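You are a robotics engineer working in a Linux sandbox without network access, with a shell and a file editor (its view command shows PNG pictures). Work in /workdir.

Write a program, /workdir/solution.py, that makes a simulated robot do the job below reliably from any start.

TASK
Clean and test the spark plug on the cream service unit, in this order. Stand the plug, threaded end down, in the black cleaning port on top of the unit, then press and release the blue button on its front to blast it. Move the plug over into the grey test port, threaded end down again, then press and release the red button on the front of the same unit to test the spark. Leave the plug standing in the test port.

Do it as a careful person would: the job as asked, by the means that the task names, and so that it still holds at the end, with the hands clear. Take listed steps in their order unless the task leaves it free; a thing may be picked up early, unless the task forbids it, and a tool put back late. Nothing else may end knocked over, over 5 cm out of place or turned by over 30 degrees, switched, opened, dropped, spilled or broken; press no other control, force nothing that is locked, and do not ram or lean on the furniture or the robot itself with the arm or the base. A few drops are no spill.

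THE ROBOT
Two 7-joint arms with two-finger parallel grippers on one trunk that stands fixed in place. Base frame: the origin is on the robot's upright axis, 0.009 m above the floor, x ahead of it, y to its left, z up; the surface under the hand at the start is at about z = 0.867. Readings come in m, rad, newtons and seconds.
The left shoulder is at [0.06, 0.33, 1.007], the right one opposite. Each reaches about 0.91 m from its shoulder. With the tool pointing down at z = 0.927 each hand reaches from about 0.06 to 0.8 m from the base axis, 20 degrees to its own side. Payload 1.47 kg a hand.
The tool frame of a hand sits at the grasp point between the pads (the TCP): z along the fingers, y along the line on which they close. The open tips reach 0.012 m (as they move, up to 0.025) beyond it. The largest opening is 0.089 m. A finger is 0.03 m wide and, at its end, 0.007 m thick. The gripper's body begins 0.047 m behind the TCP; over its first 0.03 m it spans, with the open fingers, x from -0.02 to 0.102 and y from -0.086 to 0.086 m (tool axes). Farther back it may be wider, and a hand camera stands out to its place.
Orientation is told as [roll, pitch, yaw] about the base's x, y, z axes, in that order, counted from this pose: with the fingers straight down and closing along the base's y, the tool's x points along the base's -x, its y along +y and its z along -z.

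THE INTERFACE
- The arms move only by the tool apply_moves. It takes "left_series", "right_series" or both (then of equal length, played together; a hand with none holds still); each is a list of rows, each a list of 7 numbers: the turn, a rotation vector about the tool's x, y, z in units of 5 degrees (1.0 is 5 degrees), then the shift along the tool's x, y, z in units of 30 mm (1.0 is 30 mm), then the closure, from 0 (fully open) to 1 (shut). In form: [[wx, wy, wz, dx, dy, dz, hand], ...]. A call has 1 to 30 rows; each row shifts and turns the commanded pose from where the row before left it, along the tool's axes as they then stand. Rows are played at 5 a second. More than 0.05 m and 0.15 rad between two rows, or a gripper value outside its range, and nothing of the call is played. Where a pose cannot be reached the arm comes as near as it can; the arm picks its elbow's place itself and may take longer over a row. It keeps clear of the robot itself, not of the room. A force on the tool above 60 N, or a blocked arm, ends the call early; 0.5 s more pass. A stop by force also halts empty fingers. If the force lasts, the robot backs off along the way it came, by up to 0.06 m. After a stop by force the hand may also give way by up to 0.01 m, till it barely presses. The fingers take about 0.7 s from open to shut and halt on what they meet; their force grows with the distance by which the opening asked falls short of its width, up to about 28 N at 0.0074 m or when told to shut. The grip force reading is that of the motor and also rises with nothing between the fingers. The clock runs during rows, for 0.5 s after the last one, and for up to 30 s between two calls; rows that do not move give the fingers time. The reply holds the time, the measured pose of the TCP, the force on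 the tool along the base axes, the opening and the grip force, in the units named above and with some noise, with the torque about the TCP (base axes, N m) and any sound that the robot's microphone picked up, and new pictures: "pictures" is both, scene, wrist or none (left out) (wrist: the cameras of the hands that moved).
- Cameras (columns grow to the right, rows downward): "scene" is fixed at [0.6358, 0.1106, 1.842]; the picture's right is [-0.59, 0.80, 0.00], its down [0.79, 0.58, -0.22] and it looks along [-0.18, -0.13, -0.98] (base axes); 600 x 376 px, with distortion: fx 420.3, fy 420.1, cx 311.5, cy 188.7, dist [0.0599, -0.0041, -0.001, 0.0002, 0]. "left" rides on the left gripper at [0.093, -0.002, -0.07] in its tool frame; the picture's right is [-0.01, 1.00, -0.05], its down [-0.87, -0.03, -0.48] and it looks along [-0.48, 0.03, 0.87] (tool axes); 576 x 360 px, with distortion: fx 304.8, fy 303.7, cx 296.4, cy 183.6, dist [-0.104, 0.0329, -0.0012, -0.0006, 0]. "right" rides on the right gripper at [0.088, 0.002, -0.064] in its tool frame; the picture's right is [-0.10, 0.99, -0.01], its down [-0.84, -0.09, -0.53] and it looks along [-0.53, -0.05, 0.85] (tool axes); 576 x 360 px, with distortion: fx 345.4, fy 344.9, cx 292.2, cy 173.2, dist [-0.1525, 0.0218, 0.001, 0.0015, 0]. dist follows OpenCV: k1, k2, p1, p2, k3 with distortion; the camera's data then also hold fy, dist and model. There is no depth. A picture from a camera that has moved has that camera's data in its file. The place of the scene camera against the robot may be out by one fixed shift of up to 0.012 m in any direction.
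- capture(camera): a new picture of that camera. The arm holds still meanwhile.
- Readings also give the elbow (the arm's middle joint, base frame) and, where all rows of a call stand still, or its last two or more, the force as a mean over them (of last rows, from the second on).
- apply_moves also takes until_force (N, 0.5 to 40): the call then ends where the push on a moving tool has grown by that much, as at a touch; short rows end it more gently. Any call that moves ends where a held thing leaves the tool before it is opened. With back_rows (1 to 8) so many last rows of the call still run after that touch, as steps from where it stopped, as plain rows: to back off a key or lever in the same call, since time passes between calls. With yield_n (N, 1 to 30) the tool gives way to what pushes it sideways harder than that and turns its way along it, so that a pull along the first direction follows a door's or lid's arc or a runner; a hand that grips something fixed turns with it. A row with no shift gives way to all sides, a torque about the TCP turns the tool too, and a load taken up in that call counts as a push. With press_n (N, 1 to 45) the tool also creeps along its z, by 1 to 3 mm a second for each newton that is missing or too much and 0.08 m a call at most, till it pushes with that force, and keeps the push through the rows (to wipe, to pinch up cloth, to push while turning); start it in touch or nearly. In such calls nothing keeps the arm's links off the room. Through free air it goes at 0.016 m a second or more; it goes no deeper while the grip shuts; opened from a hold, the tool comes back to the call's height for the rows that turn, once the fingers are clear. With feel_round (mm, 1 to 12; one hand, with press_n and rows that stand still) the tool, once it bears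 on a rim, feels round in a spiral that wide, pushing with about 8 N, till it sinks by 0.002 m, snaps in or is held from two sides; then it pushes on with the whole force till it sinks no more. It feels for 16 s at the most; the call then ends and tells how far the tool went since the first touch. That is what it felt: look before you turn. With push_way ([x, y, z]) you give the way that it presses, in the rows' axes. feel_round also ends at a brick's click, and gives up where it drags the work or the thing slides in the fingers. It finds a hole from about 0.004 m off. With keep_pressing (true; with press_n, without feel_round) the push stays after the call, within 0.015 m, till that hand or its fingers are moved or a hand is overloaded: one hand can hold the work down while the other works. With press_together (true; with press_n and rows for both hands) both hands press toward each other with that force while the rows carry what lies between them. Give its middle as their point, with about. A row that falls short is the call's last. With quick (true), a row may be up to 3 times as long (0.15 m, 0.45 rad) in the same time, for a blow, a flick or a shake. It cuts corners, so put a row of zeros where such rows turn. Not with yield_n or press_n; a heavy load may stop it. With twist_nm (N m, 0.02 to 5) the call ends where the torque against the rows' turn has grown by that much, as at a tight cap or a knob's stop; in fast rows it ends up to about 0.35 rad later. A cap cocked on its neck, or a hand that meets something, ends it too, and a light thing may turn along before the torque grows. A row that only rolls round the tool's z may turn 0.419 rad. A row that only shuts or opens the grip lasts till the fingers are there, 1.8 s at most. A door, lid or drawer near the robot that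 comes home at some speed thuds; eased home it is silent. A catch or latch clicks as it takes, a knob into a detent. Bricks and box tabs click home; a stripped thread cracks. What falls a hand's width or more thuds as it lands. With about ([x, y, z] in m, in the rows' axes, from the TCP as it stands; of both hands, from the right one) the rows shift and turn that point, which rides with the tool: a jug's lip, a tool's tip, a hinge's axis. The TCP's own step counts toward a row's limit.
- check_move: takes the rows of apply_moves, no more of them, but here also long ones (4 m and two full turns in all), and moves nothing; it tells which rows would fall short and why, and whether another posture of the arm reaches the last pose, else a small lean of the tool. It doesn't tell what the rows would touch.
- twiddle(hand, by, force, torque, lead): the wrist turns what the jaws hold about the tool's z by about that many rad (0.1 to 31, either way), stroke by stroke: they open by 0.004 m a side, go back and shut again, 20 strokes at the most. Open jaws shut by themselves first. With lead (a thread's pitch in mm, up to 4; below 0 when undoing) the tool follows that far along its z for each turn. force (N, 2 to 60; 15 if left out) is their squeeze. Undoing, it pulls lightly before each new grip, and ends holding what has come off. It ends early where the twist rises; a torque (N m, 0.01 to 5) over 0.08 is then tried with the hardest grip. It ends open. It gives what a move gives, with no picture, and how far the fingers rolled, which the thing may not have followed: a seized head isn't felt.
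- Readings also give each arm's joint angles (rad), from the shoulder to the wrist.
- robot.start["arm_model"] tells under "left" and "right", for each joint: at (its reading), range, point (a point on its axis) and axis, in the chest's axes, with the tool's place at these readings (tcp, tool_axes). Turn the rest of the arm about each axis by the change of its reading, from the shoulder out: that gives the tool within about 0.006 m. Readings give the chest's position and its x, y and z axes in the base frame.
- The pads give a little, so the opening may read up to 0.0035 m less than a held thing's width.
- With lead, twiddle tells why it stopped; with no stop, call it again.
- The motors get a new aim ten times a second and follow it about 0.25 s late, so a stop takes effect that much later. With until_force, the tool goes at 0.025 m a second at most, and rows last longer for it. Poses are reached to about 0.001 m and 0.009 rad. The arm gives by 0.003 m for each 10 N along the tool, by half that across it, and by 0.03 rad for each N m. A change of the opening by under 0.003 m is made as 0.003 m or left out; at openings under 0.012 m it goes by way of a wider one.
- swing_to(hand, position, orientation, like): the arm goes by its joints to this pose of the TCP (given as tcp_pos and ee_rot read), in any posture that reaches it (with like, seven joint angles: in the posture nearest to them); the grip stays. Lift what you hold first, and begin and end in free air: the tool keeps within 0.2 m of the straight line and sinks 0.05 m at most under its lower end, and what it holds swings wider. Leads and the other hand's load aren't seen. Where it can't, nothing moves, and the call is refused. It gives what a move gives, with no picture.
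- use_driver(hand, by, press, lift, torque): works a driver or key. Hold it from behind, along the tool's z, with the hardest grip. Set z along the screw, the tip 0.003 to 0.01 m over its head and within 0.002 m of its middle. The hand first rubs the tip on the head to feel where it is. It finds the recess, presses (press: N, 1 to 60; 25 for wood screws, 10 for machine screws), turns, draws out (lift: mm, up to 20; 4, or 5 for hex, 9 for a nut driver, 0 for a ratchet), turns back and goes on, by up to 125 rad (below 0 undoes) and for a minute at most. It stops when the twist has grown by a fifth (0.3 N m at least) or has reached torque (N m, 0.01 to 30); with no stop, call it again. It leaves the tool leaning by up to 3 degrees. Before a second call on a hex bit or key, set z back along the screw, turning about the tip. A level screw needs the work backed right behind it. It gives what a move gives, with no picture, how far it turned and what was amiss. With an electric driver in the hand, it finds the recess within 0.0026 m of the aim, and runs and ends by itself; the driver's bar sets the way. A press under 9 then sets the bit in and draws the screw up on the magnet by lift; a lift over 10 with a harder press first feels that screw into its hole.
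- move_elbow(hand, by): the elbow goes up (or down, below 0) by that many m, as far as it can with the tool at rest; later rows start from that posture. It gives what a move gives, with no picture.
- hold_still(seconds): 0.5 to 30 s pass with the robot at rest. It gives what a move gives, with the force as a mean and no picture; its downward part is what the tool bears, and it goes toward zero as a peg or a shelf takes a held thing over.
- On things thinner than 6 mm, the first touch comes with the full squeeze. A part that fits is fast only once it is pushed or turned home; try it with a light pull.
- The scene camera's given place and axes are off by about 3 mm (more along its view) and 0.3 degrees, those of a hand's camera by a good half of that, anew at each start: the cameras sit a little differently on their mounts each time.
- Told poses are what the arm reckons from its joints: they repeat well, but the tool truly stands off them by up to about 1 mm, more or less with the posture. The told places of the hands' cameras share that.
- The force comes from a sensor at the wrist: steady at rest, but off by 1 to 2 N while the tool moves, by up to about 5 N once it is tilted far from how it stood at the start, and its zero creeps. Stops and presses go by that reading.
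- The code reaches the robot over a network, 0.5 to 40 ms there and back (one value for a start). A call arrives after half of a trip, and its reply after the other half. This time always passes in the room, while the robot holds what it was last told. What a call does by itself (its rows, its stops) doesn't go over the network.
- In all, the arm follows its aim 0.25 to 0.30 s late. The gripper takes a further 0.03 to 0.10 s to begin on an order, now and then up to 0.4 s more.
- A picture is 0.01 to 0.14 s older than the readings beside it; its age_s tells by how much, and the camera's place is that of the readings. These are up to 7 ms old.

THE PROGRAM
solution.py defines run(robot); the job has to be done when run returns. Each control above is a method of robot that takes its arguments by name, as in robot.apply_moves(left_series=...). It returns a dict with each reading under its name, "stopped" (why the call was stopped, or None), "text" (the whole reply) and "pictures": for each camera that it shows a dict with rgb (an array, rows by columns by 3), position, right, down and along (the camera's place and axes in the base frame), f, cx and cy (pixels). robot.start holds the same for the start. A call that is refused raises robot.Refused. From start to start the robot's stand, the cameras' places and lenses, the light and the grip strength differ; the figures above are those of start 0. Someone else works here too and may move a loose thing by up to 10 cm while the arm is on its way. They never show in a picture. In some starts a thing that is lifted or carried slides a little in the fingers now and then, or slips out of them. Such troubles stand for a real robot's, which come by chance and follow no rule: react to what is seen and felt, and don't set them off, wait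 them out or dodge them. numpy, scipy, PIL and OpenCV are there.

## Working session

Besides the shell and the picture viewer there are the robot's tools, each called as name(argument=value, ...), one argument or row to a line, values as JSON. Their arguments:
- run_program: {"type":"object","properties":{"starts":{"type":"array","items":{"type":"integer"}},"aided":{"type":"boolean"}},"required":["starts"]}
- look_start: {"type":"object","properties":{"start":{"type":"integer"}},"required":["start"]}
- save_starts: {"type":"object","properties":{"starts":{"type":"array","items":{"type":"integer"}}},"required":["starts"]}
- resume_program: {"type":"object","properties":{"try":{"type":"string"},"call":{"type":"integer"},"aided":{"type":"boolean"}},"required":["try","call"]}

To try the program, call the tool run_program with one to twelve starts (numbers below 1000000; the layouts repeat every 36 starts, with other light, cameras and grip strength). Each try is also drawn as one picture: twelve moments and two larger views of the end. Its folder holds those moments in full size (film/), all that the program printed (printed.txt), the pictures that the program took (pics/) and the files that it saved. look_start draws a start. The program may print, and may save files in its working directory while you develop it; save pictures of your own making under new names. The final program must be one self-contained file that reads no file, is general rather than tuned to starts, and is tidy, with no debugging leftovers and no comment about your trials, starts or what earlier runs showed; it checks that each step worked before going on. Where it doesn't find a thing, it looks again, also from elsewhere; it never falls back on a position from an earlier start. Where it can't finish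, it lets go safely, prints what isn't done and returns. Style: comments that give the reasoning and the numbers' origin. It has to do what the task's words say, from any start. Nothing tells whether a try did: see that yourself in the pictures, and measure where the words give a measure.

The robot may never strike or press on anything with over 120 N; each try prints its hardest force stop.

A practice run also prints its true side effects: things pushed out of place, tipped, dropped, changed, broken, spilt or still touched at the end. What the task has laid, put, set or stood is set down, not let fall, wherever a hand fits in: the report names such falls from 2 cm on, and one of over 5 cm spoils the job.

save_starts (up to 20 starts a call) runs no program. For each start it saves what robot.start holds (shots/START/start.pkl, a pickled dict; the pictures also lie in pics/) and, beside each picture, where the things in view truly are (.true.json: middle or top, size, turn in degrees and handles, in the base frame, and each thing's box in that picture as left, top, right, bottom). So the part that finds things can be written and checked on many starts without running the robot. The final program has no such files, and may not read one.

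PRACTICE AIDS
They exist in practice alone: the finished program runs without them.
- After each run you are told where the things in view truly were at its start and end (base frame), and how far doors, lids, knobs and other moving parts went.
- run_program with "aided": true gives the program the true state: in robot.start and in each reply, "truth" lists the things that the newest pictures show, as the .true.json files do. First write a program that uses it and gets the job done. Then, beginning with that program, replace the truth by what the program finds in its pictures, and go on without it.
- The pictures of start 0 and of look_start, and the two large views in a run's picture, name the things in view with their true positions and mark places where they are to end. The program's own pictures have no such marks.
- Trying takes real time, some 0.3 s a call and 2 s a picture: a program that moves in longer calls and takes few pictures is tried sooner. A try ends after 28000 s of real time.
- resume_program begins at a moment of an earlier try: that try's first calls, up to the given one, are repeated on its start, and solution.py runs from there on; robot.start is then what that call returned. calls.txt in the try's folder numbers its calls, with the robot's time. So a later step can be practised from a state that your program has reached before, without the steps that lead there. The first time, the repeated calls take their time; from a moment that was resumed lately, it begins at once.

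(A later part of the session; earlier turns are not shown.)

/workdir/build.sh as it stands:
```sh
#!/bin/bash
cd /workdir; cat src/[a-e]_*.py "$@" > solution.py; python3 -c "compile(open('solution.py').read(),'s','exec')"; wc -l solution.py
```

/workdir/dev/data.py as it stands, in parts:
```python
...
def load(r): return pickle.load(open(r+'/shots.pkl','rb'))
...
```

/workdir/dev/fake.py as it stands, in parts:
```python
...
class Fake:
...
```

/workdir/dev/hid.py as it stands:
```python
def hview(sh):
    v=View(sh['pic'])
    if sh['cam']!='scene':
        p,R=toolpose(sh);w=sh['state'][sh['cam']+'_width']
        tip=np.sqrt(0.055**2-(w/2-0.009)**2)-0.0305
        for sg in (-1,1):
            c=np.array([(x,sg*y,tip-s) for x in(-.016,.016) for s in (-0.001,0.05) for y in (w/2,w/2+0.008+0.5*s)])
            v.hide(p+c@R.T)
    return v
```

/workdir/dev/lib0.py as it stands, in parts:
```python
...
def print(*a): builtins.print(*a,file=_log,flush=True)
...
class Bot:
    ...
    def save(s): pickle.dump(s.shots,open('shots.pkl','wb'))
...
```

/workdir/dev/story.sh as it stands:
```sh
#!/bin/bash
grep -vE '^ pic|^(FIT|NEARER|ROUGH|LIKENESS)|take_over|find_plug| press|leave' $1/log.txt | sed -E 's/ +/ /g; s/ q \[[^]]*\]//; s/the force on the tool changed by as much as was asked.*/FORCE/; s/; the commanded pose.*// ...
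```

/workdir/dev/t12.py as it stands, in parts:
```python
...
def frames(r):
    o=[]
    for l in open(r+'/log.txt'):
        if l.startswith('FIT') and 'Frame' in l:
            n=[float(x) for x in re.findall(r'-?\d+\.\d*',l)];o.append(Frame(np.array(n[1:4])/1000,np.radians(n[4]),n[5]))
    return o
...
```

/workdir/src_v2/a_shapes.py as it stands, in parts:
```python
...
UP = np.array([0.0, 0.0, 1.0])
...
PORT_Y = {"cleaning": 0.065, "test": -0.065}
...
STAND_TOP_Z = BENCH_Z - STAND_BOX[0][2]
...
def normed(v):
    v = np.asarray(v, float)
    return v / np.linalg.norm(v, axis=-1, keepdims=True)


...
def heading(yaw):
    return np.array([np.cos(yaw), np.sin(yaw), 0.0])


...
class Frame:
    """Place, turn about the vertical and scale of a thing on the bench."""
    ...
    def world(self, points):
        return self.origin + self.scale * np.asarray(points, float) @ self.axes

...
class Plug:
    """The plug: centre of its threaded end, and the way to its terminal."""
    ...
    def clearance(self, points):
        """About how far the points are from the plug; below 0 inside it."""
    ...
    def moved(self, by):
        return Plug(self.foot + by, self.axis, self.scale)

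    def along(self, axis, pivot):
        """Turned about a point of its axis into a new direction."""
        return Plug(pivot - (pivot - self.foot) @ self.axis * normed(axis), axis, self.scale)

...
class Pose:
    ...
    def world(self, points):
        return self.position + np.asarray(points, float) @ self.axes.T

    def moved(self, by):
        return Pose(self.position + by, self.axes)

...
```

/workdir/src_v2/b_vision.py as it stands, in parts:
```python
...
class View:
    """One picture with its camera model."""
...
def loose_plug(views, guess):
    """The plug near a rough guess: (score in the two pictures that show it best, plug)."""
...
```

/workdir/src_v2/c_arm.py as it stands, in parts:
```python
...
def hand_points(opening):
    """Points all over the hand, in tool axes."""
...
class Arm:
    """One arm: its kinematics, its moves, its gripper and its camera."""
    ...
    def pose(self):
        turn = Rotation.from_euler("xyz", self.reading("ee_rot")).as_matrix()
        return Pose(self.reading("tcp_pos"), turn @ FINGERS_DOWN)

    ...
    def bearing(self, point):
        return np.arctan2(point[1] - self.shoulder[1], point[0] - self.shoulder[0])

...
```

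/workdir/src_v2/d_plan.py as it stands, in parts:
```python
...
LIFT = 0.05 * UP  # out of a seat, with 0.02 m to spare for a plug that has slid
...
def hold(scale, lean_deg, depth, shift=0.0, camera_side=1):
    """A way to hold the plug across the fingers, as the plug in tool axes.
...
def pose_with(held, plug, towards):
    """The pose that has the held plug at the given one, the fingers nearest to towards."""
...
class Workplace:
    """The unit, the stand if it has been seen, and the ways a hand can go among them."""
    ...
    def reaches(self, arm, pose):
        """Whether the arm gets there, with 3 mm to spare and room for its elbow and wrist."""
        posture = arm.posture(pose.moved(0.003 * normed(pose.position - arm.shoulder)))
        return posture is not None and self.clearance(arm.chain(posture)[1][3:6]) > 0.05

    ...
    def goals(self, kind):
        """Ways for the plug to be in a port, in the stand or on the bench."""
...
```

```bash
cd /workdir; cat dev/fake.py dev/lib0.py dev/data.py; head -30 dev/t12.py; cat dev/x1.py dev/sum.sh; python3 -c "
import pickle
f=pickle.load(open('dev/frames.pkl','rb'));print(type(f),len(f));print(list(f.items())[:3] if isinstance(f,dict) else f[:3])"; ls runs | tr '\n' ' '; nproc
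```

```text
import sys,time,os;sys.path.insert(0,'dev')
from data import *
exec(''.join(open(f).read() for f in sorted(glob.glob('src/[a-e]_*.py')))+open('dev/hid.py').read())
class Fake:
    class Refused(Exception): pass
    def __init__(s,r):
        s.S=load(r);s.start=s.S[0]['state']
    def capture(s,camera):
        c=[x for x in s.S if x['cam']==camera]
        return {'pictures':{camera:c[0]['pic']}}
import numpy as np, cv2, pickle
from scipy.spatial.transform import Rotation as Rot
np.set_printoptions(precision=4,suppress=True,linewidth=200)
import builtins
_log=open('log.txt','w')
def print(*a): builtins.print(*a,file=_log,flush=True)
UP=np.array([0,0,1.]); DOWN=np.diag([-1.,1,-1])
def unit(v): v=np.asarray(v,float); return v/np.linalg.norm(v)
def aim(yaw,pitch,roll=0.):
    z=np.array([np.cos(yaw)*np.cos(pitch),np.sin(yaw)*np.cos(pitch),-np.sin(pitch)])
    y=np.array([np.sin(yaw),-np.cos(yaw),0]); x=np.cross(y,z)
    return np.column_stack([x,y,z])@Rot.from_rotvec([0,0,roll]).as_matrix()
class Kin:
    def __init__(s,start,hand):
        m=start['arm_model'][hand]; C=np.array(start['chest axes']).T; o=np.array(start['chest position'])
        s.at=np.array(m['at']); s.lo,s.hi=np.array(m['range']).T
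        s.pt=np.array(m['point'])@C.T+o; s.ax=np.array([unit(C@a) for a in m['axis']])
        s.tcp=C@m['tcp']+o; s.R=C@np.array(m['tool_axes']).T; s.shoulder=s.pt[0]
    def fk(s,q):
        R=np.eye(3);t=np.zeros(3);P=[];A=[]
        Rs=Rot.from_rotvec(s.ax*(q-s.at)[:,None]).as_matrix()
        for p,a,Ri in zip(s.pt,s.ax,Rs):
            P.append(R@p+t);A.append(R@a); t=t+R@(p-Ri@p); R=R@Ri
        return R@s.tcp+t,R@s.R,np.array(P),np.array(A)
    def ik(s,p,R,q0,n=80):
        q=np.array(q0,float)
        for i in range(n):
            pp,RR,P,A=s.fk(q)
            e=np.r_[p-pp,0.3*Rot.from_matrix(R@RR.T).as_rotvec()]
            if np.linalg.norm(e)<1e-4: break
            J=np.vstack([np.cross(A,pp-P).T,0.3*A.T])
            dq=J.T@np.linalg.solve(J@J.T+(1e-5+0.1*e@e)*np.eye(6),e)
            q=np.clip(q+dq,s.lo+0.03,s.hi-0.03)
        return q,np.linalg.norm(e)
class Bot:
    def __init__(s,robot):
        s.r=robot;s.last=robot.start;s.grip={'left':0.,'right':0.};s.shots=[];s.cmd={h:s.pose(h) for h in s.grip}
        if 'arm_model' in robot.start: s.kin={h:Kin(robot.start,h) for h in s.grip}
    def pose(s,h):
        return np.array(s.last[h+'_tcp_pos']),Rot.from_euler('xyz',s.last[h+'_ee_rot']).as_matrix()@DOWN
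    def q(s,h): return np.array(s.last[h+'_joint angles'])
    def note(s,rep):
        s.last={**s.last,**rep}
        x=[(k,v) for k,v in rep.items() if not k.startswith(('left','right','chest','text','clock','truth','pic','stopped'))]
        if x: print('EXTRA',x)
        return rep
    def swing(s,h,p,R,like=None):
        kw={} if like is None else {'like':[float(x) for x in like]}
        rep=s.note(s.r.swing_to(hand=h,position=[float(x) for x in p],orientation=Rot.from_matrix(R@DOWN).as_euler('xyz').tolist(),**kw))
        s.cmd[h]=s.pose(h) if rep['stopped'] else (np.array(p),R);s.rep(h,p,R,'swing');return rep
    def rep(s,h,p,R,w):
        pp,RR=s.pose(h)
        print(w,h,'t',s.last['clock'],'err',(pp-p)*1000,'%.2f'%np.degrees(Rot.from_matrix(R@RR.T).magnitude()),'F',s.last[h+'_ft_force'],'w',s.last[h+'_width'],s.last[h+'_grasp_force'],'q',s.q(h),s.last['stopped'])
    def move(s,h,p=None,R=None,grip=None,step=0.03,turn=0.12,rest=0,**kw):
        p0,R0=s.cmd[h]; p=p0 if p is None else np.array(p); R=R0 if R is None else R
        if grip is not None: s.grip[h]=grip
        w=Rot.from_matrix(R0.T@R).as_rotvec()
        n=max(1,int(np.ceil(max(np.linalg.norm(p-p0)/step,np.linalg.norm(w)/turn))))
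        rows=[]
        for i in range(n):
            Ri=R0@Rot.from_rotvec(w*i/n).as_matrix()
            rows.append([*(np.degrees(w/n)/5),*(Ri.T@(p-p0)/n/0.03),s.grip[h]])
        rows+=[[0]*6+[s.grip[h]]]*rest
        rows=np.array(rows,float).tolist()
        for i in range(0,len(rows),30):
            rep=s.note(s.r.apply_moves(**{h+'_series':rows[i:i+30]},**kw))
            if rep['stopped']: break
        s.cmd[h]=s.pose(h) if rep['stopped'] else (p,R);s.rep(h,p,R,'move')
        extra=[l for l in rep['text'].split('\n') if not l.startswith(('left','right','chest','clock'))]
        if extra: print('TEXT',extra)
        if not rep['stopped'] and np.linalg.norm(s.pose(h)[0]-p)>0.008:
            print('SHORT',rep['text']);print('CHECK',s.r.check_move(**{h+'_series':rows[:30]}))
            s.swing(h,p,R,s.kin[h].ik(p,R,s.q(h)*[1,1,0,1,0,1,0],200)[0])
        return rep
    def snap(s,c,tag=''):
        rep=s.r.capture(camera=c)
        s.shots.append(dict(tag=tag,cam=c,pic=rep['pictures'][c],truth=rep.get('truth'),state={k:v for k,v in s.last.items() if k not in('pictures','truth')}))
        return rep
    def save(s): pickle.dump(s.shots,open('shots.pkl','wb'))
def truths(rep):
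    t=rep['truth']
    if isinstance(t,dict): t=t.get('things',t)
    return {x['name']:x for x in t}
import pickle,glob,numpy as np,re
np.set_printoptions(precision=1,suppress=True,linewidth=200)
from scipy.spatial.transform import Rotation as Rot
def aided():
    rs={}
    for r in sorted(glob.glob('runs/00[456]_start*')): rs[int(r.split('start')[1])]=r
    return [(s,rs[s]) for s in sorted(rs)]
def load(r): return pickle.load(open(r+'/shots.pkl','rb'))
def tr(sh): return {t['name']:t for t in sh['truth']}
def true_unit(S,Frame):
    T={}
    for sh in S[::-1]: T.update(tr(sh))
    c=np.array(T['plug cleaning port']['top']);t=np.array(T['plug test port']['top'])
    b=np.array(T['plug blast button']['handles'][0]);r=np.array(T['spark test button']['handles'][0])
    from scipy.optimize import least_squares
    M=[(0,.065,0),(0,-.065,0),(-.113,.065,-.07),(-.113,-.065,-.074)]
    x=least_squares(lambda x:(Frame(x[:3],x[3],x[4]).world(M)-[c,t,b,r]).ravel(),np.r_[c,0,1]).x
    return Frame(x[:3],x[3],x[4]),T
def toolpose(sh,h=None):
    h=h or sh['cam'];st=sh['state']
    return np.array(st[h+'_tcp_pos']),Rot.from_euler('xyz',st[h+'_ee_rot']).as_matrix()@np.diag([-1,1,-1])
exec(open('dev/fake.py').read())
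import cProfile
def frames(r):
    o=[]
    for l in open(r+'/log.txt'):
        if l.startswith('FIT') and 'Frame' in l:
            n=[float(x) for x in re.findall(r'-?\d+\.\d*',l)];o.append(Frame(np.array(n[1:4])/1000,np.radians(n[4]),n[5]))
    return o
def go(r,lim):
    S=load(r);F=frames(r);W=Workplace(F[1],F[2]);unit=W.unit;n=0
    for i,sh in enumerate(S):
        if sh['cam']=='scene' and 'searching' in sh['tag'] and (n:=n+1)<=lim:
            V=[hview(x) for x in S[i-6:i+1]];t=np.arange(-.02,.0201,.001)
            _,seen=best_shift(unit_outline,unit,V[-1:],lattice(t,t,[0]));V[-1].position-=seen.origin-unit.origin
            t=time.time();G=sorted([(*loose_plug(V,g),j) for j,g in enumerate(white_rods(V,W.resting_spots(),unit.scale,8))],key=lambda p:-p[0])
            c=[x['centre'] for s in S[i-6:i+1] for x in s['truth'] or [] if x['name']=='used spark plug']
            print(r,i,*['%.2f #%d %s %s |'%(q,j,(p.middle-(c[-1] if c else [.6955,.0604,1.0025]))*1000,p.axis[2].round(2)) for q,p,j in G[:3]],'%.0fs'%(time.time()-t),flush=True)
for a in sys.argv[1:]:
    r,l=a.split(':');go('runs/'+r,int(l))

def _run(robot):
    arm=Arm(robot,'left');arm.closure=1.0;P0=arm.pose;q0=arm.reading('joint angles')
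    def sw(pose,q,n):
        ang=Rotation.from_matrix(pose.axes@FINGERS_DOWN).as_euler('xyz').tolist()
        try: r=robot.swing_to(hand='left',position=list(pose.position),orientation=ang,**({'like':list(q)} if q is not None else {}));arm.note(r,None);builtins.print(n,'ok',np.array(r['left_joint angles']),r['left_width'],r['clock']);return True
        except robot.Refused as e: builtins.print(n,'REFUSED')
    z=normed([1.6,-34.5,-93.8]);y=normed(np.cross(z,[-4.4,93.7,-34.6]));A=np.column_stack([np.cross(y,z),y,z]);p=np.array([.5,.066,1.0764])
    pose=Pose(p,A);q=arm.posture(pose)
    for f in (0.85,0.7,0.55,0.4,0.25,0.1):
        qq=q0+f*(q-q0)
        if sw(arm.chain(qq)[0],qq,'share %.2f'%f): sw(P0,q0,' back');break
    for d in (2.5,1.5,1.0,.5):
        qq=q0+np.eye(7)[6]*d
        if sw(arm.chain(qq)[0],qq,'roll %.2f'%d): sw(P0,q0,' back');break
    arm.move(P0.moved(-0.17*UP));arm.open_to(0.03);arm.move(P0)
    sw(pose,q,'empty')
#!/bin/bash
grep -E '^(FAKE|CLOSER|TRANSFER|PRINT|LOWER|REFUSED|SWEEP)' $1/log.txt | sed -E 's/ +/ /g; s/Plug mid/m/; s/Trying again: //; s/; the commanded.*//; s/ it found.*//' | cut -c1-135 | head -${2:-14}
<class 'dict'> 24
[(0, [(array([0.71823165, 0.05176535, 0.97400794]), np.float64(0.04512743790951192), np.float64(0.9568076264520171)), (array([0.53272129, 0.03718451, 0.9052804 ]), np.float64(-0.11081589970253759), np.float64(0.9568076264969564))]), (1, [(array([0.89635541, 0.11554327, 1.04707404]), np.float64(0.10007590527289226), np.float64(1.02249374806842)), (array([0.6929421 , 0.09838999, 0.9736229 ]), np.float64(-0.19842293983955997), np.float64(1.022493748145778))]), (2, [(array([0.69513851, 0.12388518, 0.94028777]), np.float64(0.07504636169297203), np.float64(0.9281768352881851)), (array([0.52720859, 0.10682973, 0.87362565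]), np.float64(0.18493876605117643), np.float64(0.9281768353236515))])]
003_start0 004_start0 004_start14 005_start1 005_start10 005_start11 005_start12 005_start2 005_start3 005_start4 005_start5 005_start6 005_start7 005_start8 005_start9 006_start1 006_start13 006_start15 006_start16 006_start17 006_start18 006_start19 006_start20 006_start21 006_start22 006_start23 007_start0 008_start2 008_start8 009_start0 009_start12 009_start5 009_start7 010_start1 010_start13 010_start14 010_start21 010_start3 010_start7 010_start9 011_start5 012_start13 012_start5 013_start3 014_start7 015_start3 016_start3 017_start0 017_start12 017_start17 017_start4 017_start5 017_start9 018_start0 018_start1 018_start10 018_start13 018_start14 018_start17 018_start19 018_start21 018_start3 018_start5 018_start8 018_start9 019_start38 019_start39 019_start40 019_start42 019_start43 019_start47 019_start48 019_start49 019_start51 019_start52 019_start54 019_start56 020_start36 020_start37 020_start41 020_start43 020_start44 020_start45 020_start46 020_start48 020_start50 020_start53 020_start55 020_start57 021_start45 021_start52 021_start55 021_start57 022_start32 022_start33 022_start34 022_start35 022_start58 022_start59 022_start73 022_start77 022_start80 022_start81 022_start82 022_start86 023_start2 024_start1203 024_start20988 024_start24 024_start25 024_start26 024_start27 024_start310442 024_start4517 024_start565651 024_start77130 024_start808019 024_start999103 2
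```

```bash
cd /workdir; cat > dev/t13.py <<'E'
exec(open('dev/fake.py').read())
def frames(r):
    o=[]
    for l in open(r+'/log.txt'):
        if l.startswith('FIT') and 'Frame' in l:
            n=[float(x) for x in re.findall(r'-?\d+\.\d*',l)];o.append(Frame(np.array(n[1:4])/1000,np.radians(n[4]),n[5]))
    return o
cases=[]
for r in sorted(glob.glob('runs/01[89]_*')+glob.glob('runs/02[0-2]_*')):
    try: F=frames(r);cases.append((r[5:],F[1],F[2]))
    except Exception as e: pass
c,t=np.array([.902,.054,1.070]),np.array([.914,-.082,1.070]);d=c-t
u=Frame((c+t)/2,np.arctan2(-d[0],d[1]),np.linalg.norm(d)/.13)
cases.append(('27',u,Frame([.712,-.043,u.world([0,0,STAND_TOP_Z])[2]],u.yaw+.2,u.scale)))
cases.sort(key=lambda c:-c[1].origin[0])
rob=Fake('runs/022_start82');arms=[Arm(rob,s) for s in('left','right')]
def spare(W,arm,held,port):
    g=W.goals(port)[0];pose=pose_with(held,g,heading(arm.bearing(g.foot)))
    out=[]
    for p in (pose,pose.moved(LIFT)):
        lo,hi=-.08,.15;n=normed(p.position-arm.shoulder)
        for _ in range(9):
            m=(lo+hi)/2
            if W.reaches(arm,p.moved(m*n)): lo=m
            else: hi=m
        out.append(lo)
    return min(out)*1000, W.clearance(pose.world(hand_points(0.02)))*1000
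if __name__=='__main__':
  for name,u,s in cases[:16]:
    W=Workplace(u,s);print(name,u.origin*1000,'%.3f'%u.scale)
    for port in PORT_Y:
        print('  ',port[:5],*[a.side[0]+' '+' '.join('%4.0f'%spare(W,a,hold(u.scale,l,d),port)[0] for l,d in((24,.02),(20,.02),(15,.02),(15,.013),(11,.013),(8,.013)))+' |' for a in arms],'clear',*['%.0f'%spare(W,arms[0],hold(u.scale,l,d),port)[1] for l,d in((20,.02),(15,.02),(11,.02),(8,.013),(4,.013))])
E
python3 dev/t13.py
```

```text
018_start19 [ 928.8  212.2 1059.7] 1.038
   clean l    5   12   18   25   27   28 | r  -80  -80  -80  -80  -80  -80 | clear 10 10 10 10 4
   test l   -5    1    7   14   17   17 | r  -80  -80  -80  -80  -80  -80 | clear 10 10 10 10 4
020_start55 [ 927.7  210.6 1060.1] 1.031
   clean l    6   13   19   26   28   29 | r  -80  -80  -80  -80  -80  -80 | clear 10 10 10 10 3
   test l   -5    2    8   15   17   18 | r  -80  -80  -80  -80  -80  -80 | clear 10 10 10 10 3
021_start55 [ 927.3  211.  1059.9] 1.030
   clean l    6   13   19   26   29   29 | r  -80  -80  -80  -80  -80  -80 | clear 10 10 10 10 3
   test l   -4    3    9   16   18   19 | r  -80  -80  -80  -80  -80  -80 | clear 10 10 10 10 3
022_start82 [ 911.7  234.6 1064. ] 1.047
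   clean l   29   36   43   49   53   53 | r  -80  -80  -80  -80  -80  -80 | clear 10 10 10 10 4
   test l    5   12   18   25   28   29 | r  -80  -80  -80  -80  -80  -80 | clear 10 10 10 10 4
018_start10 [ 911.   234.8 1063.3] 1.047
   clean l   31   37   44   51   53   54 | r  -80  -80  -80  -80  -80  -80 | clear 10 10 10 10 4
   test l    6   13   19   26   29   30 | r  -80  -80  -80  -80  -80  -80 | clear 10 10 10 10 4
020_start46 [ 910.1  234.7 1063. ] 1.044
   clean l   31   38   44   51   54   55 | r  -80  -80  -80  -80  -80  -80 | clear 10 10 10 10 4
   test l    7   14   20   27   30   31 | r  -80  -80  -80  -80  -80  -80 | clear 10 10 10 10 4
27 [ 908.  -14. 1070.] 1.050
   clean l  -10   -3    4   10   13   14 | r  -48  -41  -35  -28  -25  -25 | clear 10 10 10 10 4
   test l  -69  -62  -57  -50  -48  -47 | r  -13   -6    0    7   10   11 | clear 10 10 10 10 4
022_start80 [ 906.4    8.1 1043.7] 1.034
   clean l    4   10   16   22   25   25 | r  -49  -43  -38  -31  -29  -29 | clear 10 10 10 10 4
   test l  -49  -43  -38  -31  -29  -29 | r   -8   -1    4   10   13   13 | clear 10 10 10 10 4
018_start8 [ 905.3    9.2 1044.7] 1.027
   clean l    4   11   16   23   25   26 | r  -49  -43  -38  -31  -29  -29 | clear 10 10 10 10 3
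   test l  -47  -41  -36  -29  -27  -27 | r   -7   -1    4   11   13   13 | clear 10 10 10 10 3
020_start41 [ 905.2  204.9 1077.6] 1.053
   clean l   22   30   37   44   47   48 | r  -80  -80  -80  -80  -80  -80 | clear 10 10 10 10 4
   test l    8   15   22   28   32   33 | r  -80  -80  -80  -80  -80  -80 | clear 10 10 10 10 4
018_start5 [ 905.1  204.3 1075.4] 1.056
   clean l   23   31   37   44   48   48 | r  -80  -80  -80  -80  -80  -80 | clear 10 10 10 10 4
   test l    8   16   22   29   32   33 | r  -80  -80  -80  -80  -80  -80 | clear 10 10 10 10 4
022_start77 [ 905.1  205.1 1075.2] 1.057
   clean l   24   31   38   45   48   49 | r  -80  -80  -80  -80  -80  -80 | clear 10 10 10 10 4
   test l    8   16   22   29   32   33 | r  -80  -80  -80  -80  -80  -80 | clear 10 10 10 10 4
020_start44 [ 904.1    5.8 1046.6] 1.029
   clean l    4   10   16   22   25   25 | r  -47  -41  -36  -29  -27  -27 | clear 10 10 10 10 3
   test l  -48  -42  -37  -30  -28  -28 | r   -5    1    6   13   15   16 | clear 10 10 10 10 3
020_start37 [ 899.9  114.1 1046.4] 1.031
   clean l   35   42   47   54   57   57 | r  -80  -80  -80  -74  -72  -72 | clear 10 10 10 10 3
   test l   -8   -2    4   10   13   13 | r  -41  -35  -30  -23  -21  -21 | clear 10 10 10 10 3
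018_start1 [ 897.7  116.8 1046. ] 1.023
   clean l   38   45   50   57   60   60 | r  -80  -80  -79  -72  -71  -71 | clear 10 10 10 10 3
   test l   -5    1    6   13   15   16 | r  -41  -35  -30  -23  -21  -21 | clear 10 10 10 10 3
022_start73 [ 897.   115.6 1049.4] 1.017
   clean l   38   44   50   57   60   60 | r  -80  -80  -78  -71  -70  -70 | clear 10 10 10 10 3
   test l   -6    0    6   13   15   15 | r  -41  -35  -30  -23  -21  -21 | clear 10 10 10 10 3
```

```bash
cd /workdir; awk '$2>135' runs/024_start310442/calls.txt | awk '{printf "%s:%s:%s  ", $1,$2,substr($4,1,5)} END{print ""}'; ls runs/024_start310442/pics | grep png | tr '\n' ' '
```

```text
95:135.5:swing  96:138.0:swing  97:138.0:captu  98:138.0:captu  99:140.1:swing  100:140.1:captu  101:142.9:swing  102:142.9:captu  103:145.0:swing  104:146.3:apply  105:146.3:captu  106:147.7:apply  107:149.7:swing  108:149.7:captu  109:152.5:swing  110:152.5:captu  111:157.2:swing  112:158.6:apply  113:160.6:apply  114:160.6:captu  115:163.1:apply  116:163.1:captu  117:164.8:apply  118:166.9:apply  119:168.3:apply  120:169.6:apply  121:171.3:apply  122:174.3:apply  123:176.4:apply  124:177.7:swing  125:179.5:apply  126:179.5:captu  127:182.3:swing  128:182.3:captu  129:186.8:swing  130:188.3:apply  131:188.3:captu  132:189.8:apply  133:190.8:swing  134:190.8:captu  135:191.9:swing  136:191.9:captu  137:193.8:swing  138:193.8:captu  139:196.3:swing  140:196.3:captu  141:228.6:swing  142:230.8:apply  143:230.8:captu  144:232.9:apply  145:236.2:swing  146:237.3:apply  147:237.3:captu  148:239.0:apply  149:240.2:swing  150:241.3:swing  151:242.4:swing  152:244.0:swing  153:244.8:apply  154:244.9:captu  155:246.4:apply  156:248.9:swing  157:250.8:apply  158:250.8:captu  159:252.7:apply  160:257.8:swing  161:259.9:apply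  162:261.4:apply  163:261.4:captu  164:263.9:apply  165:263.9:captu  166:265.7:apply  167:267.8:apply  168:269.1:apply  169:270.5:apply  170:271.2:apply  171:273.6:apply  172:275.1:apply  173:275.1:captu  174:276.5:apply  175:278.3:apply  176:279.4:swing  177:280.5:swing  178:281.7:swing  179:282.8:swing  180:283.9:swing  181:285.1:swing  182:287.7:apply  183:292.2:apply  184:293.6:apply  185:294.9:apply  186:296.6:apply  187:300.8:swing  188:302.1:apply  189:302.1:captu  190:304.9:swing  191:304.9:captu  192:309.2:swing  193:310.7:apply  194:310.7:captu  195:312.2:apply  196:313.9:swing  197:314.0:captu  198:315.1:swing  199:315.1:captu  200:316.2:swing  201:316.2:captu  202:318.7:swing  203:318.7:captu  204:351.5:swing  205:352.7:apply  206:352.7:captu  207:353.8:apply  208:356.2:swing  209:357.7:apply  210:357.7:captu  211:360.0:apply  212:362.3:swing  213:363.4:apply  214:363.5:captu  215:364.6:apply  216:367.1:swing  217:368.2:apply  218:368.2:captu  219:369.5:apply  220:377.3:swing  221:378.6:apply  222:380.2:apply  223:380.2:captu  224:382.7:apply  225:382.7:captu  226:384.4:apply  227:386.5:apply  228:388.1:apply  229:388.8:apply  230:389.9:apply  231:391.2:apply  232:391.9:apply  233:393.0:apply  234:394.5:apply  235:396.9:apply  236:398.1:swing  237:399.2:swing  238:400.3:swing  239:401.4:swing  240:402.5:swing  241:403.7:swing  242:407.0:apply  243:407.0:captu  244:408.7:apply  245:412.7:apply  246:414.1:apply  247:415.4:apply  248:417.7:apply  249:420.2:swing  250:421.6:apply  251:421.6:captu  252:424.4:swing  253:424.4:captu  254:430.1:swing  255:431.7:apply  256:434.2:apply  257:435.9:apply  258:437.8:apply  259:437.8:captu  260:438.6:apply  261:439.3:apply  262:440.0:apply  263:440.8:apply  264:441.5:apply  265:442.2:apply  266:443.0:apply  267:443.7:apply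  268:443.7:captu  269:444.6:apply  270:444.6:captu  271:446.1:apply  272:447.9:apply  273:449.9:swing  274:451.4:apply  275:451.4:captu  276:454.2:swing  277:454.2:captu  
000_left.png 000_right.png 000_scene.png 001_left.png 002_right.png 003_scene.png 007_left.png 008_left.png 010_left.png 012_left.png 016_left.png 019_left.png 022_left.png 027_left.png 029_left.png 038_left.png 048_left.png 050_left.png 058_left.png 069_left.png 071_left.png 077_left.png 080_left.png 082_left.png 085_left.png 090_left.png 092_left.png 101_left.png 111_left.png 113_left.png 117_right.png 118_right.png 120_right.png 123_right.png 126_right.png 129_right.png 132_right.png 137_right.png 139_right.png 151_right.png 153_right.png 156_right.png 160_right.png 162_right.png 164_right.png 166_scene.png 170_right.png 174_right.png 183_right.png 187_right.png 193_right.png 195_right.png 204_right.png 222_right.png 224_right.png 228_right.png 231_right.png 233_right.png 235_right.png 237_scene.png 241_right.png 245_right.png 249_right.png 253_right.png 259_right.png 261_right.png 281_right.png 290_right.png 292_right.png 298_right.png 308_right.png 310_right.png 315_right.png 317_right.png 
```

```bash
cd /workdir; cat > dev/t14.py <<'E'
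exec(open('dev/fake.py').read())
import json
from PIL import Image
def V(r,n):
    p=json.load(open(f'runs/{r}/pics/{n}.json'));p['rgb']=np.array(Image.open(f'runs/{r}/pics/{n}.png').convert('RGB'));return View(p)
if __name__=='__main__':
    r='024_start77130'
    vs=[V(r,n+'_left') for n in('200','204','208','213')]
    for lean in (0,.15,.3):
        s,p=loose_plug(vs,Plug([.718,.026,.943],UP,.925).along([-lean,0,1],np.array([.718,.026,.958])))
        print('%.2f'%s,p.middle*1000,p.foot*1000,'lean',np.degrees(np.arccos(p.axis[2])).round(1),p.axis*100)
    names=['078_left','081_left','083_left','086_left','091_left','093_left','101_left','038_left']
    out=Image.new('RGB',(576*2,360*4))
    for i,n in enumerate(names): out.paste(Image.open(f'runs/{r}/pics/{n}.png'),((i%2)*576,(i//2)*360))
    out.crop((0,720,1152,1440)).save('/tmp/m.png')
E
python3 dev/t14.py
python3 - <<'E'
import glob,re,numpy as np
L=[]
for r in sorted(glob.glob('/workdir/runs/01[789]_*')+glob.glob('/workdir/runs/02[0-2]_*')):
    for l in open(r+'/log.txt'):
        if l.startswith('SEATED'):
            n=[float(x) for x in re.findall(r'-?\d+\.\d*',l)]
            if n[0]>.47: L.append((np.degrees(np.arcsin(np.hypot(n[4],n[5])/100)),n[0],r[-11:],n[1:6]))
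a=np.array([x[0] for x in L]);print(len(a),np.histogram(a,[0,1,2,3,4,5,6,7,8,10,12,15,30]))
for x in sorted(L)[-25:]: print('%.1f'%x[0],*x[1:])
E
```

```text
0.45 [715.5  23.5 972.2] [721.   28.4 935.5] lean 11.3 [-14.5 -13.1  98.1]
0.61 [713.1  25.2 980.9] [724.8  23.6 945.4] lean 18.5 [-31.4   4.4  94.8]
0.66 [714.2  25.2 978. ] [725.5  23.9 942.3] lean 17.8 [-30.4   3.5  95.2]
353 (array([165, 100,  59,  25,   3,   1,   0,   0,   0,   0,   0,   0]), array([ 0,  1,  2,  3,  4,  5,  6,  7,  8, 10, 12, 15, 30]))
3.1 0.627 021_start55 [928.1, 276.8, 1101.9, 5.4, 0.0]
3.1 0.661 019_start48 [776.0, -111.1, 979.2, 5.4, 0.4]
3.2 0.661 022_start34 [747.5, 148.1, 986.6, 5.3, -1.5]
3.2 0.614 021_start55 [928.0, 276.8, 1102.1, 5.6, -0.1]
3.3 0.618 018_start10 [902.7, 302.7, 1104.8, 5.7, 0.9]
3.3 0.68 022_start35 [777.5, -79.9, 992.6, 5.7, 1.0]
3.3 0.697 019_start54 [708.2, 146.0, 979.4, 5.7, -1.0]
3.4 0.542 019_start47 [761.0, -93.8, 998.3, 5.6, 1.7]
3.4 0.533 022_start32 [747.0, -692.9, 1123.3, 5.1, -2.9]
3.4 0.59 020_start53 [778.6, 101.1, 996.9, 5.9, -0.9]
3.4 0.635 020_start55 [922.1, 144.2, 1101.1, 5.6, -2.2]
3.5 0.509 022_start32 [648.6, -789.1, 1123.7, 4.0, -4.6]
3.5 0.671 022_start34 [747.0, 147.8, 987.0, 6.0, -1.4]
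3.6 0.61 019_start48 [787.6, 10.4, 980.3, 6.2, -0.0]
3.6 0.631 /017_start4 [690.7, 128.6, 980.2, 3.1, -5.4]
3.6 0.623 022_start80 [908.8, -60.3, 1086.3, 6.3, 0.9]
3.7 0.567 018_start13 [720.2, 172.8, 1017.3, 6.4, -0.3]
3.7 0.658 019_start38 [690.2, 184.2, 978.3, 6.4, -0.7]
3.8 0.557 018_start21 [750.1, -8.2, 984.7, 5.3, -3.9]
3.9 0.605 018_start21 [582.6, 31.5, 892.0, 5.4, -4.1]
3.9 0.656 021_start52 [792.8, -1.9, 986.2, 5.9, 3.4]
4.1 0.592 018_start19 [926.3, 146.4, 1100.7, 6.8, -2.2]
4.4 0.679 /018_start0 [712.9, 116.3, 1013.0, 7.6, -1.5]
4.6 0.539 022_start32 [746.0, -692.9, 1124.3, 7.0, -3.8]
5.1 0.559 019_start47 [761.6, 27.9, 998.4, 7.4, 4.9]
```

View /tmp/m.png

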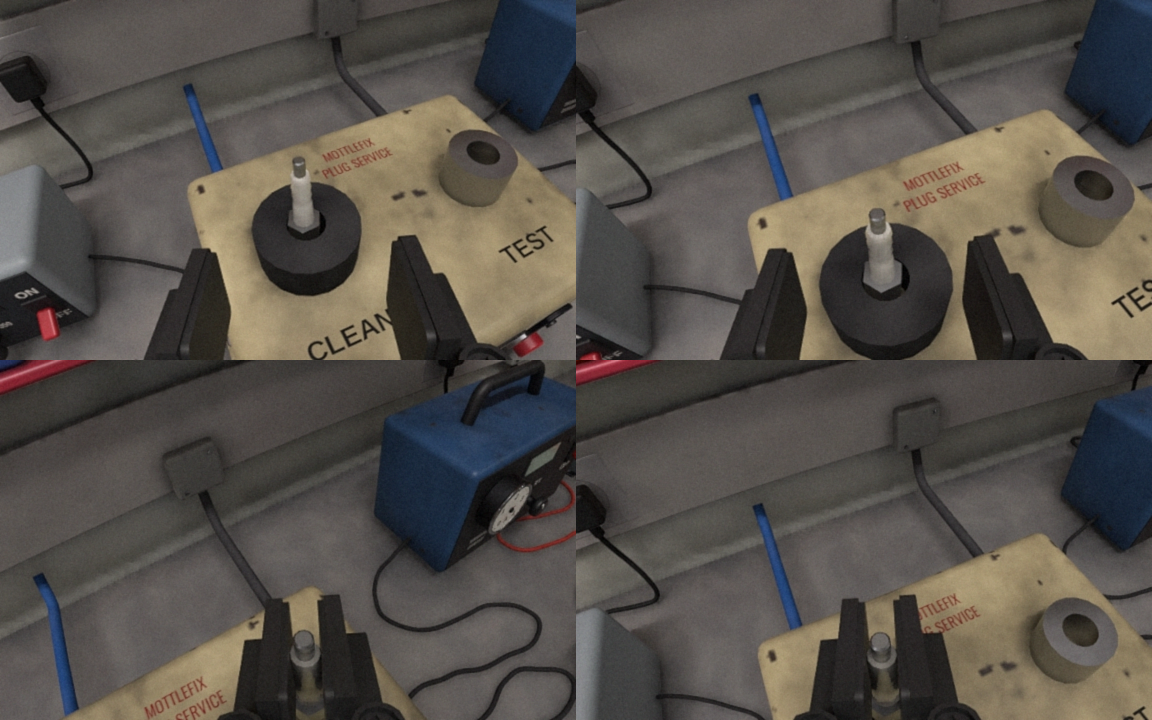

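```bash
cd /workdir; ./build.sh dev/harness.py
```

```text
1500 solution.py
```

run_program(
  starts=[77130],
)

```text
start 77130: the program ran to its end; ended at 316 s after 178 calls; force stops 0; side effects: none; picture: runs/025_start77130/film.png
truly, at the start (base frame, m): used spark plug middle [0.54, 0.039, 0.887], turned -127.0 degrees; plug cleaning port top [0.707, 0.145, 0.943], turned -85.0 degrees; plug blast button middle [0.608, 0.137, 0.879], slid to -0.0 (shut 0.0, open 0.005); plug test port top [0.718, 0.026, 0.943], turned -85.0 degrees; spark test button middle [0.619, 0.017, 0.875], slid to -0.0 (shut 0.0, open 0.005); tail light bulb middle [0.527, -0.063, 0.864], turned -89.0 degrees; black charging clamp middle [0.582, -0.097, 0.872], turned -83.0 degrees; fuse middle [0.55, -0.172, 0.844], turned -32.0 degrees; spark plug stand middle [0.541, 0.057, 0.859], turned -93.0 degrees; motorbike battery middle [0.623, -0.275, 0.899], turned -85.0 degrees; socket middle [0.354, 0.369, 0.855], turned -85.0 degrees
truly, at the end (base frame, m): used spark plug middle [0.713, 0.026, 0.981], turned -120.0 degrees; plug cleaning port top [0.707, 0.145, 0.943], turned -85.0 degrees; plug blast button middle [0.608, 0.137, 0.879], slid to -0.0 (shut 0.0, open 0.005); plug test port top [0.718, 0.026, 0.943], turned -85.0 degrees; spark test button middle [0.619, 0.017, 0.875], slid to -0.0 (shut 0.0, open 0.005); spark plug stand middle [0.541, 0.057, 0.859], turned -93.0 degrees; tail light bulb middle [0.527, -0.063, 0.864], turned -89.0 degrees; black charging clamp middle [0.582, -0.097, 0.872], turned -83.0 degrees; open parts bin middle [0.913, 0.143, 1.131], turned -85.0 degrees; soldering iron lead middle [0.688, 0.269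, 0.848]; soldering iron middle [0.572, 0.415, 0.878], turned -85.0 degrees; motorbike battery middle [0.623, -0.275, 0.899], turned -85.0 degrees; soldering station switch middle [0.739, 0.346, 0.886], turned to -0.0 degrees (shut 0.0, open 50.0); battery pack middle [0.624, -0.488, 0.869], turned -89.0 degrees; soldering iron rest middle [0.575, 0.389, 0.863], turned -85.0 degrees; fuse middle [0.55, -0.172, 0.844], turned -32.0 degrees
truly, parts that move: plug blast button slides from 0 (shut) to 5 (open) mm: -0 at the start, -0 to 4.6 on the way, -0 at the end; spark test button slides from 0 (shut) to 5 (open) mm: -0 at the start, -0 to 4.6 on the way, -0 at the end; soldering station switch turns from 0 (shut) to 50 (open) degrees: -0 at the start, -0 to -0 on the way, -0 at the end; soldering heat dial turns from 0 (shut) to 120 (open) degrees: 0 at the start, 0 to 0 on the way, 0 at the end; charger voltage dial turns from 0 (shut) to 60 (open) degrees: 0 at the start, 0 to 0 on the way, 0 at the end
The plug is cleaned and tested, and stands in the test port.
```

```bash
cd /workdir; dev/story.sh runs/025_start77130 | head -70; grep -n 'pic.*put_down' runs/025_start77130/log.txt
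```

```text
SEATED_PLUG 0.668 m [539.7 38.7 886. ] axis [ 1.8 -1.2 100. ]
TRANSFER left Pose [533.3 42.6 908.3] z [ 80.3 -48.8 -34.2] 0.055 None
 swing l pick_up t27.0 [ 477.4 76.5 1081.3] F [-0.6 0.1 -0.2] w88.8 
 l pick_up t28.1 [ 477.5 76.7 1081.2] F [-0.2 0.2 -0.2] w54.8 
 l pick_up t29.7 [477.1 76.9 933.2] F [-0.3 0.6 0.1] w54.8 
REFITTED_PLUG 0.615 m [540.2 38.7 884.7] axis [ 0.3 -0.1 100. ]
 l pick_up/touch t32.3 [509.6 57.5 917.8] F [0. 0.2 0.1] w54.8 
REFITTED_PLUG 0.634 m [540.5 38.1 883.6] axis [ 1.5 -0.4 100. ]
 l pick_up/touch t34.0 [524.6 47.8 910.4] F [-0.4 0.1 0.1] w54.8 
 l pick_up/touch t36.2 [534.5 41.5 906.4] F [-0.3 0.3 0. ] w54.8 
 l pick_up t37.8 [534.3 41.5 906.2] F [-0.2 0.4 -0.2] w10.4 
 l pick_up t39.1 [533. 41.6 955.6] F [ 0. 0.3 -1.2] w10.4 
SETTING cleaning Pose [ 700.6 147.2 1002.4] z [ 90.8 -25.9 -33. ]
 l put_down/carry t40.7 [ 534.1 41.5 1052.9] F [-0.2 0.4 -1.1] w10.4 
 l put_down/carry t43.3 [ 700.7 147.4 1053. ] F [-0.2 0.2 -0.7] w10.4 
HELD_PLUG 0.606 m [ 707.8 145. 1030. ] axis [ 0.1 0.2 100. ]
SETTING cleaning Pose [ 700.7 147.4 1002.9] z [ 90.8 -25.9 -33. ]
 l put_down t44.9 [ 700.5 147.2 1045. ] F [-0.5 0.3 -0.8] w10.4 
 l put_down/touch t49.0 [ 700.4 147.4 1000.4] F [-0.2 0.3 0. ] w10.4 ["stopped in row 18 (left hand): FORCE
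LOWER -0.003
 l put_down t50.1 [ 700.4 147.3 1000.4] F [-0.2 0.3 -0.2] w34.8 
SEATED_PLUG 0.670 m [706.2 145.7 980.2] axis [ 2.7 -0.8 100. ]
PRESSING Pose [581. 134. 894.4] z [ 55.7 4.9 -82.9]
SEATED_PLUG 0.661 m [706. 146. 980.1] axis [ 1.5 -0.9 100. ]
SEATED_PLUG 0.691 m [706.4 145.9 979.9] axis [ 3.4 -1.5 99.9]
TRANSFER left Pose [ 699.7 147.7 1002.3] z [ 90.4 -25.7 -34.2] 0.055 None
 swing l pick_up t97.1 [ 540.7 193.1 1082. ] F [-0.3 -0.1 0.1] w88.8 
 l pick_up t98.5 [ 540.5 193.4 1081.6] F [0.1 0.4 0. ] w54.8 
 l pick_up t99.8 [ 636.7 165.3 1026.9] F [-0.2 0.4 -0.1] w54.8 
REFITTED_PLUG 0.848 m [706.8 145.4 979.6] axis [ 0.8 -0.2 100. ]
 l pick_up/touch t102.4 [ 673. 155.1 1012.4] F [-0.1 0.4 -0.4] w54.8 
REFITTED_PLUG 0.836 m [707. 145.4 979.4] axis [ 0.5 0. 100. ]
 l pick_up/touch t104.2 [ 689.3 150.6 1006.3] F [-0.2 0.7 -0.4] w54.8 
 l pick_up/touch t106.3 [ 700.7 147.5 1001.9] F [-0.6 0.1 0.1] w54.8 
 l pick_up t107.7 [ 700.8 147.5 1001.8] F [-0.1 0.2 0. ] w10.4 
 l pick_up t109.1 [ 700.3 147.1 1051.7] F [ 0.1 0.4 -1. ] w10.4 
SETTING test Pose [ 712.2 28.2 1002.2] z [ 85.4 -39.5 -33.9]
 l put_down/carry t110.8 [ 712.8 28.5 1051.8] F [ 0. 0.5 -0.5] w10.4 
HELD_PLUG 0.603 m [ 713.6 27.1 1027. ] axis [19. -9. 97.8]
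SETTING test Pose [ 712.8 29. 1003.8] z [ 89.9 -41.6 -13.7]
 l put_down t112.6 [ 712.8 29.2 1046.9] F [-0.3 0.4 -0.8] w10.4 
 l put_down/touch t115.0 [ 713.3 28.8 1027.8] F [-0.4 0.7 -0.1] w10.4 ["stopped in row 9 (left hand): FORCE
LOWER 0.026
SETTING test Pose [ 712.8 29. 1003.8] z [ 89.9 -41.6 -13.7]
 l put_down t116.4 [ 707.6 31.5 1046.2] F [-0.2 0.3 -0.8] w10.4 
 l put_down/touch t118.8 [ 707.1 31. 1026.5] F [-1. -0.2 0. ] w10.4 ["stopped in row 9 (left hand): FORCE
LOWER 0.024
SETTING test Pose [ 712.8 29. 1003.8] z [ 89.9 -41.6 -13.7]
 l put_down t120.4 [ 718.1 27.4 1046.5] F [-0.5 0.5 -1. ] w10.4 
 l put_down/touch t122.7 [ 718.1 27.2 1027.7] F [-0.4 0.3 0.1] w10.4 ["stopped in row 9 (left hand): FORCE
LOWER 0.026
SETTING test Pose [ 712.8 29. 1003.8] z [ 89.9 -41.6 -13.7]
 l put_down t124.5 [ 702.4 34.1 1046.6] F [-0.4 0.4 -1. ] w10.4 
 l put_down/touch t128.0 [ 702.6 34.3 1011.5] F [-0.4 0.1 0.2] w10.4 ["stopped in row 15 (left hand): FORCE
LOWER 0.008
 l put_down/feel_round t132.6 [ 703.9 32. 1000.3] F [-0.4 -0.3 0.6] w10.4 ['the left tool went since the first touch: [0.0014, -0.0023, -0.0109]', 'stopped in row 3 (left
 l put_down t133.7 [ 703.9 32. 1000.2] F [-0.3 0.5 0.1] w34.8 
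SEATED_PLUG 0.404 m [712.9 26.3 979.6] axis [ 2.4 -2. 100. ]
CLOSER_LOOK 0.825 m [713.6 25.8 980.2] axis [-22.9 5.5 97.2]
PRESSING Pose [591.5 14.3 890.7] z [ 55.7 4.9 -82.9]
CLOSER_LOOK 0.833 m [713.5 25.8 980.4] axis [-22.7 5.5 97.2]
PRINT The plug is cleaned and tested, and stands in the test port.
43: pic 12 left put_down
106: pic 24 left put_down
```

```bash
cd /workdir; python3 - <<'E'
import glob,re,numpy as np
n0=0
for r in sorted(glob.glob('/workdir/runs/01[0-9]_*')+glob.glob('/workdir/runs/02[0-25]_*')):
    ls=[l for l in open(r+'/log.txt') if l.startswith(('HELD','LOWER','TRANSFER')) or 'put_down' in l and ' w' in l]
    for i,l in enumerate(ls):
        if l.startswith('HELD'):
            n=[float(x) for x in re.findall(r'-?\d+\.\d*',l)];lean=np.degrees(np.arcsin(min(1,np.hypot(n[4],n[5])/100)))
            lo=[]
            for m in ls[i+1:]:
                if m.startswith(('HELD','TRANSFER')): break
                if m.startswith('LOWER'): lo.append(m.split()[1])
            w=[re.search(r' w(\d+\.\d)',m).group(1) for m in ls[max(0,i-1):i] if re.search(r' w(\d+\.\d)',m)]
            tr=[m for m in ls[:i] if m.startswith('TRANSFER')]
            z=re.findall(r'-?\d+\.\d*',tr[-1])[5] if tr else ''
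            if lean>1.5 or len(lo)>1 or (lo and float(lo[0])>0.005): print(r[14:],'%.2f'%n[0],'lean %.0f'%lean,lo,w,'z',z,re.findall(r'tilt \S+',l))
            else: n0+=1
print(n0)
E
cat dev/hid.py
```

```text
017_start0 0.61 lean 0 ['0.007'] ['10.4'] z -34.2 ['tilt 1']
017_start17 0.43 lean 0 ['0.009'] ['9.6'] z -88.3 ['tilt 2']
017_start4 0.44 lean 0 ['0.009'] ['8.8'] z -91. ['tilt 5']
018_start0 0.63 lean 0 ['0.007'] ['10.8'] z -34.2 []
018_start13 0.55 lean 0 ['0.013'] ['10.9'] z -34.2 []
018_start14 0.61 lean 0 ['0.007'] ['12.0'] z -34.2 []
018_start14 0.49 lean 0 ['0.018'] ['12.0'] z -34.2 []
018_start21 0.62 lean 0 ['0.024', '0.025', '0.008'] ['10.3'] z -34.2 []
019_start40 0.61 lean 4 ['-0.003'] ['10.5'] z -57.4 []
019_start47 0.63 lean 0 ['0.024', '0.025', '-0.003'] ['10.5'] z -34.2 []
019_start48 0.68 lean 6 ['0.026', '-0.001'] ['10.4'] z -57.4 []
020_start36 0.56 lean 8 [] ['10.5'] z -34.2 []
020_start41 0.64 lean 10 [] ['11.6'] z -34.2 []
021_start55 0.66 lean 12 ['0.028', '0.027', '0.029', '-0.002'] ['11.6'] z -57.9 ['tilt 2']
022_start32 0.65 lean 0 ['0.011'] ['11.5'] z -34.2 []
022_start58 0.68 lean 8 ['0.027', '0.027', '-0.003'] ['10.8'] z -57.4 []
022_start77 0.64 lean 0 ['0.008'] ['11.7'] z -34.2 []
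025_start77130 0.60 lean 12 ['0.026', '0.024', '0.026', '0.008'] ['10.4'] z -34.2 []
123
def hview(sh):
    v=View(sh['pic'])
    if sh['cam']!='scene':
        p,R=toolpose(sh);w=sh['state'][sh['cam']+'_width']
        tip=np.sqrt(0.055**2-(w/2-0.009)**2)-0.0305
        for sg in (-1,1):
            c=np.array([(x,sg*y,tip-s) for x in(-.016,.016) for s in (-0.001,0.05) for y in (w/2,w/2+0.008+0.5*s)])
            v.hide(p+c@R.T)
    return v
```

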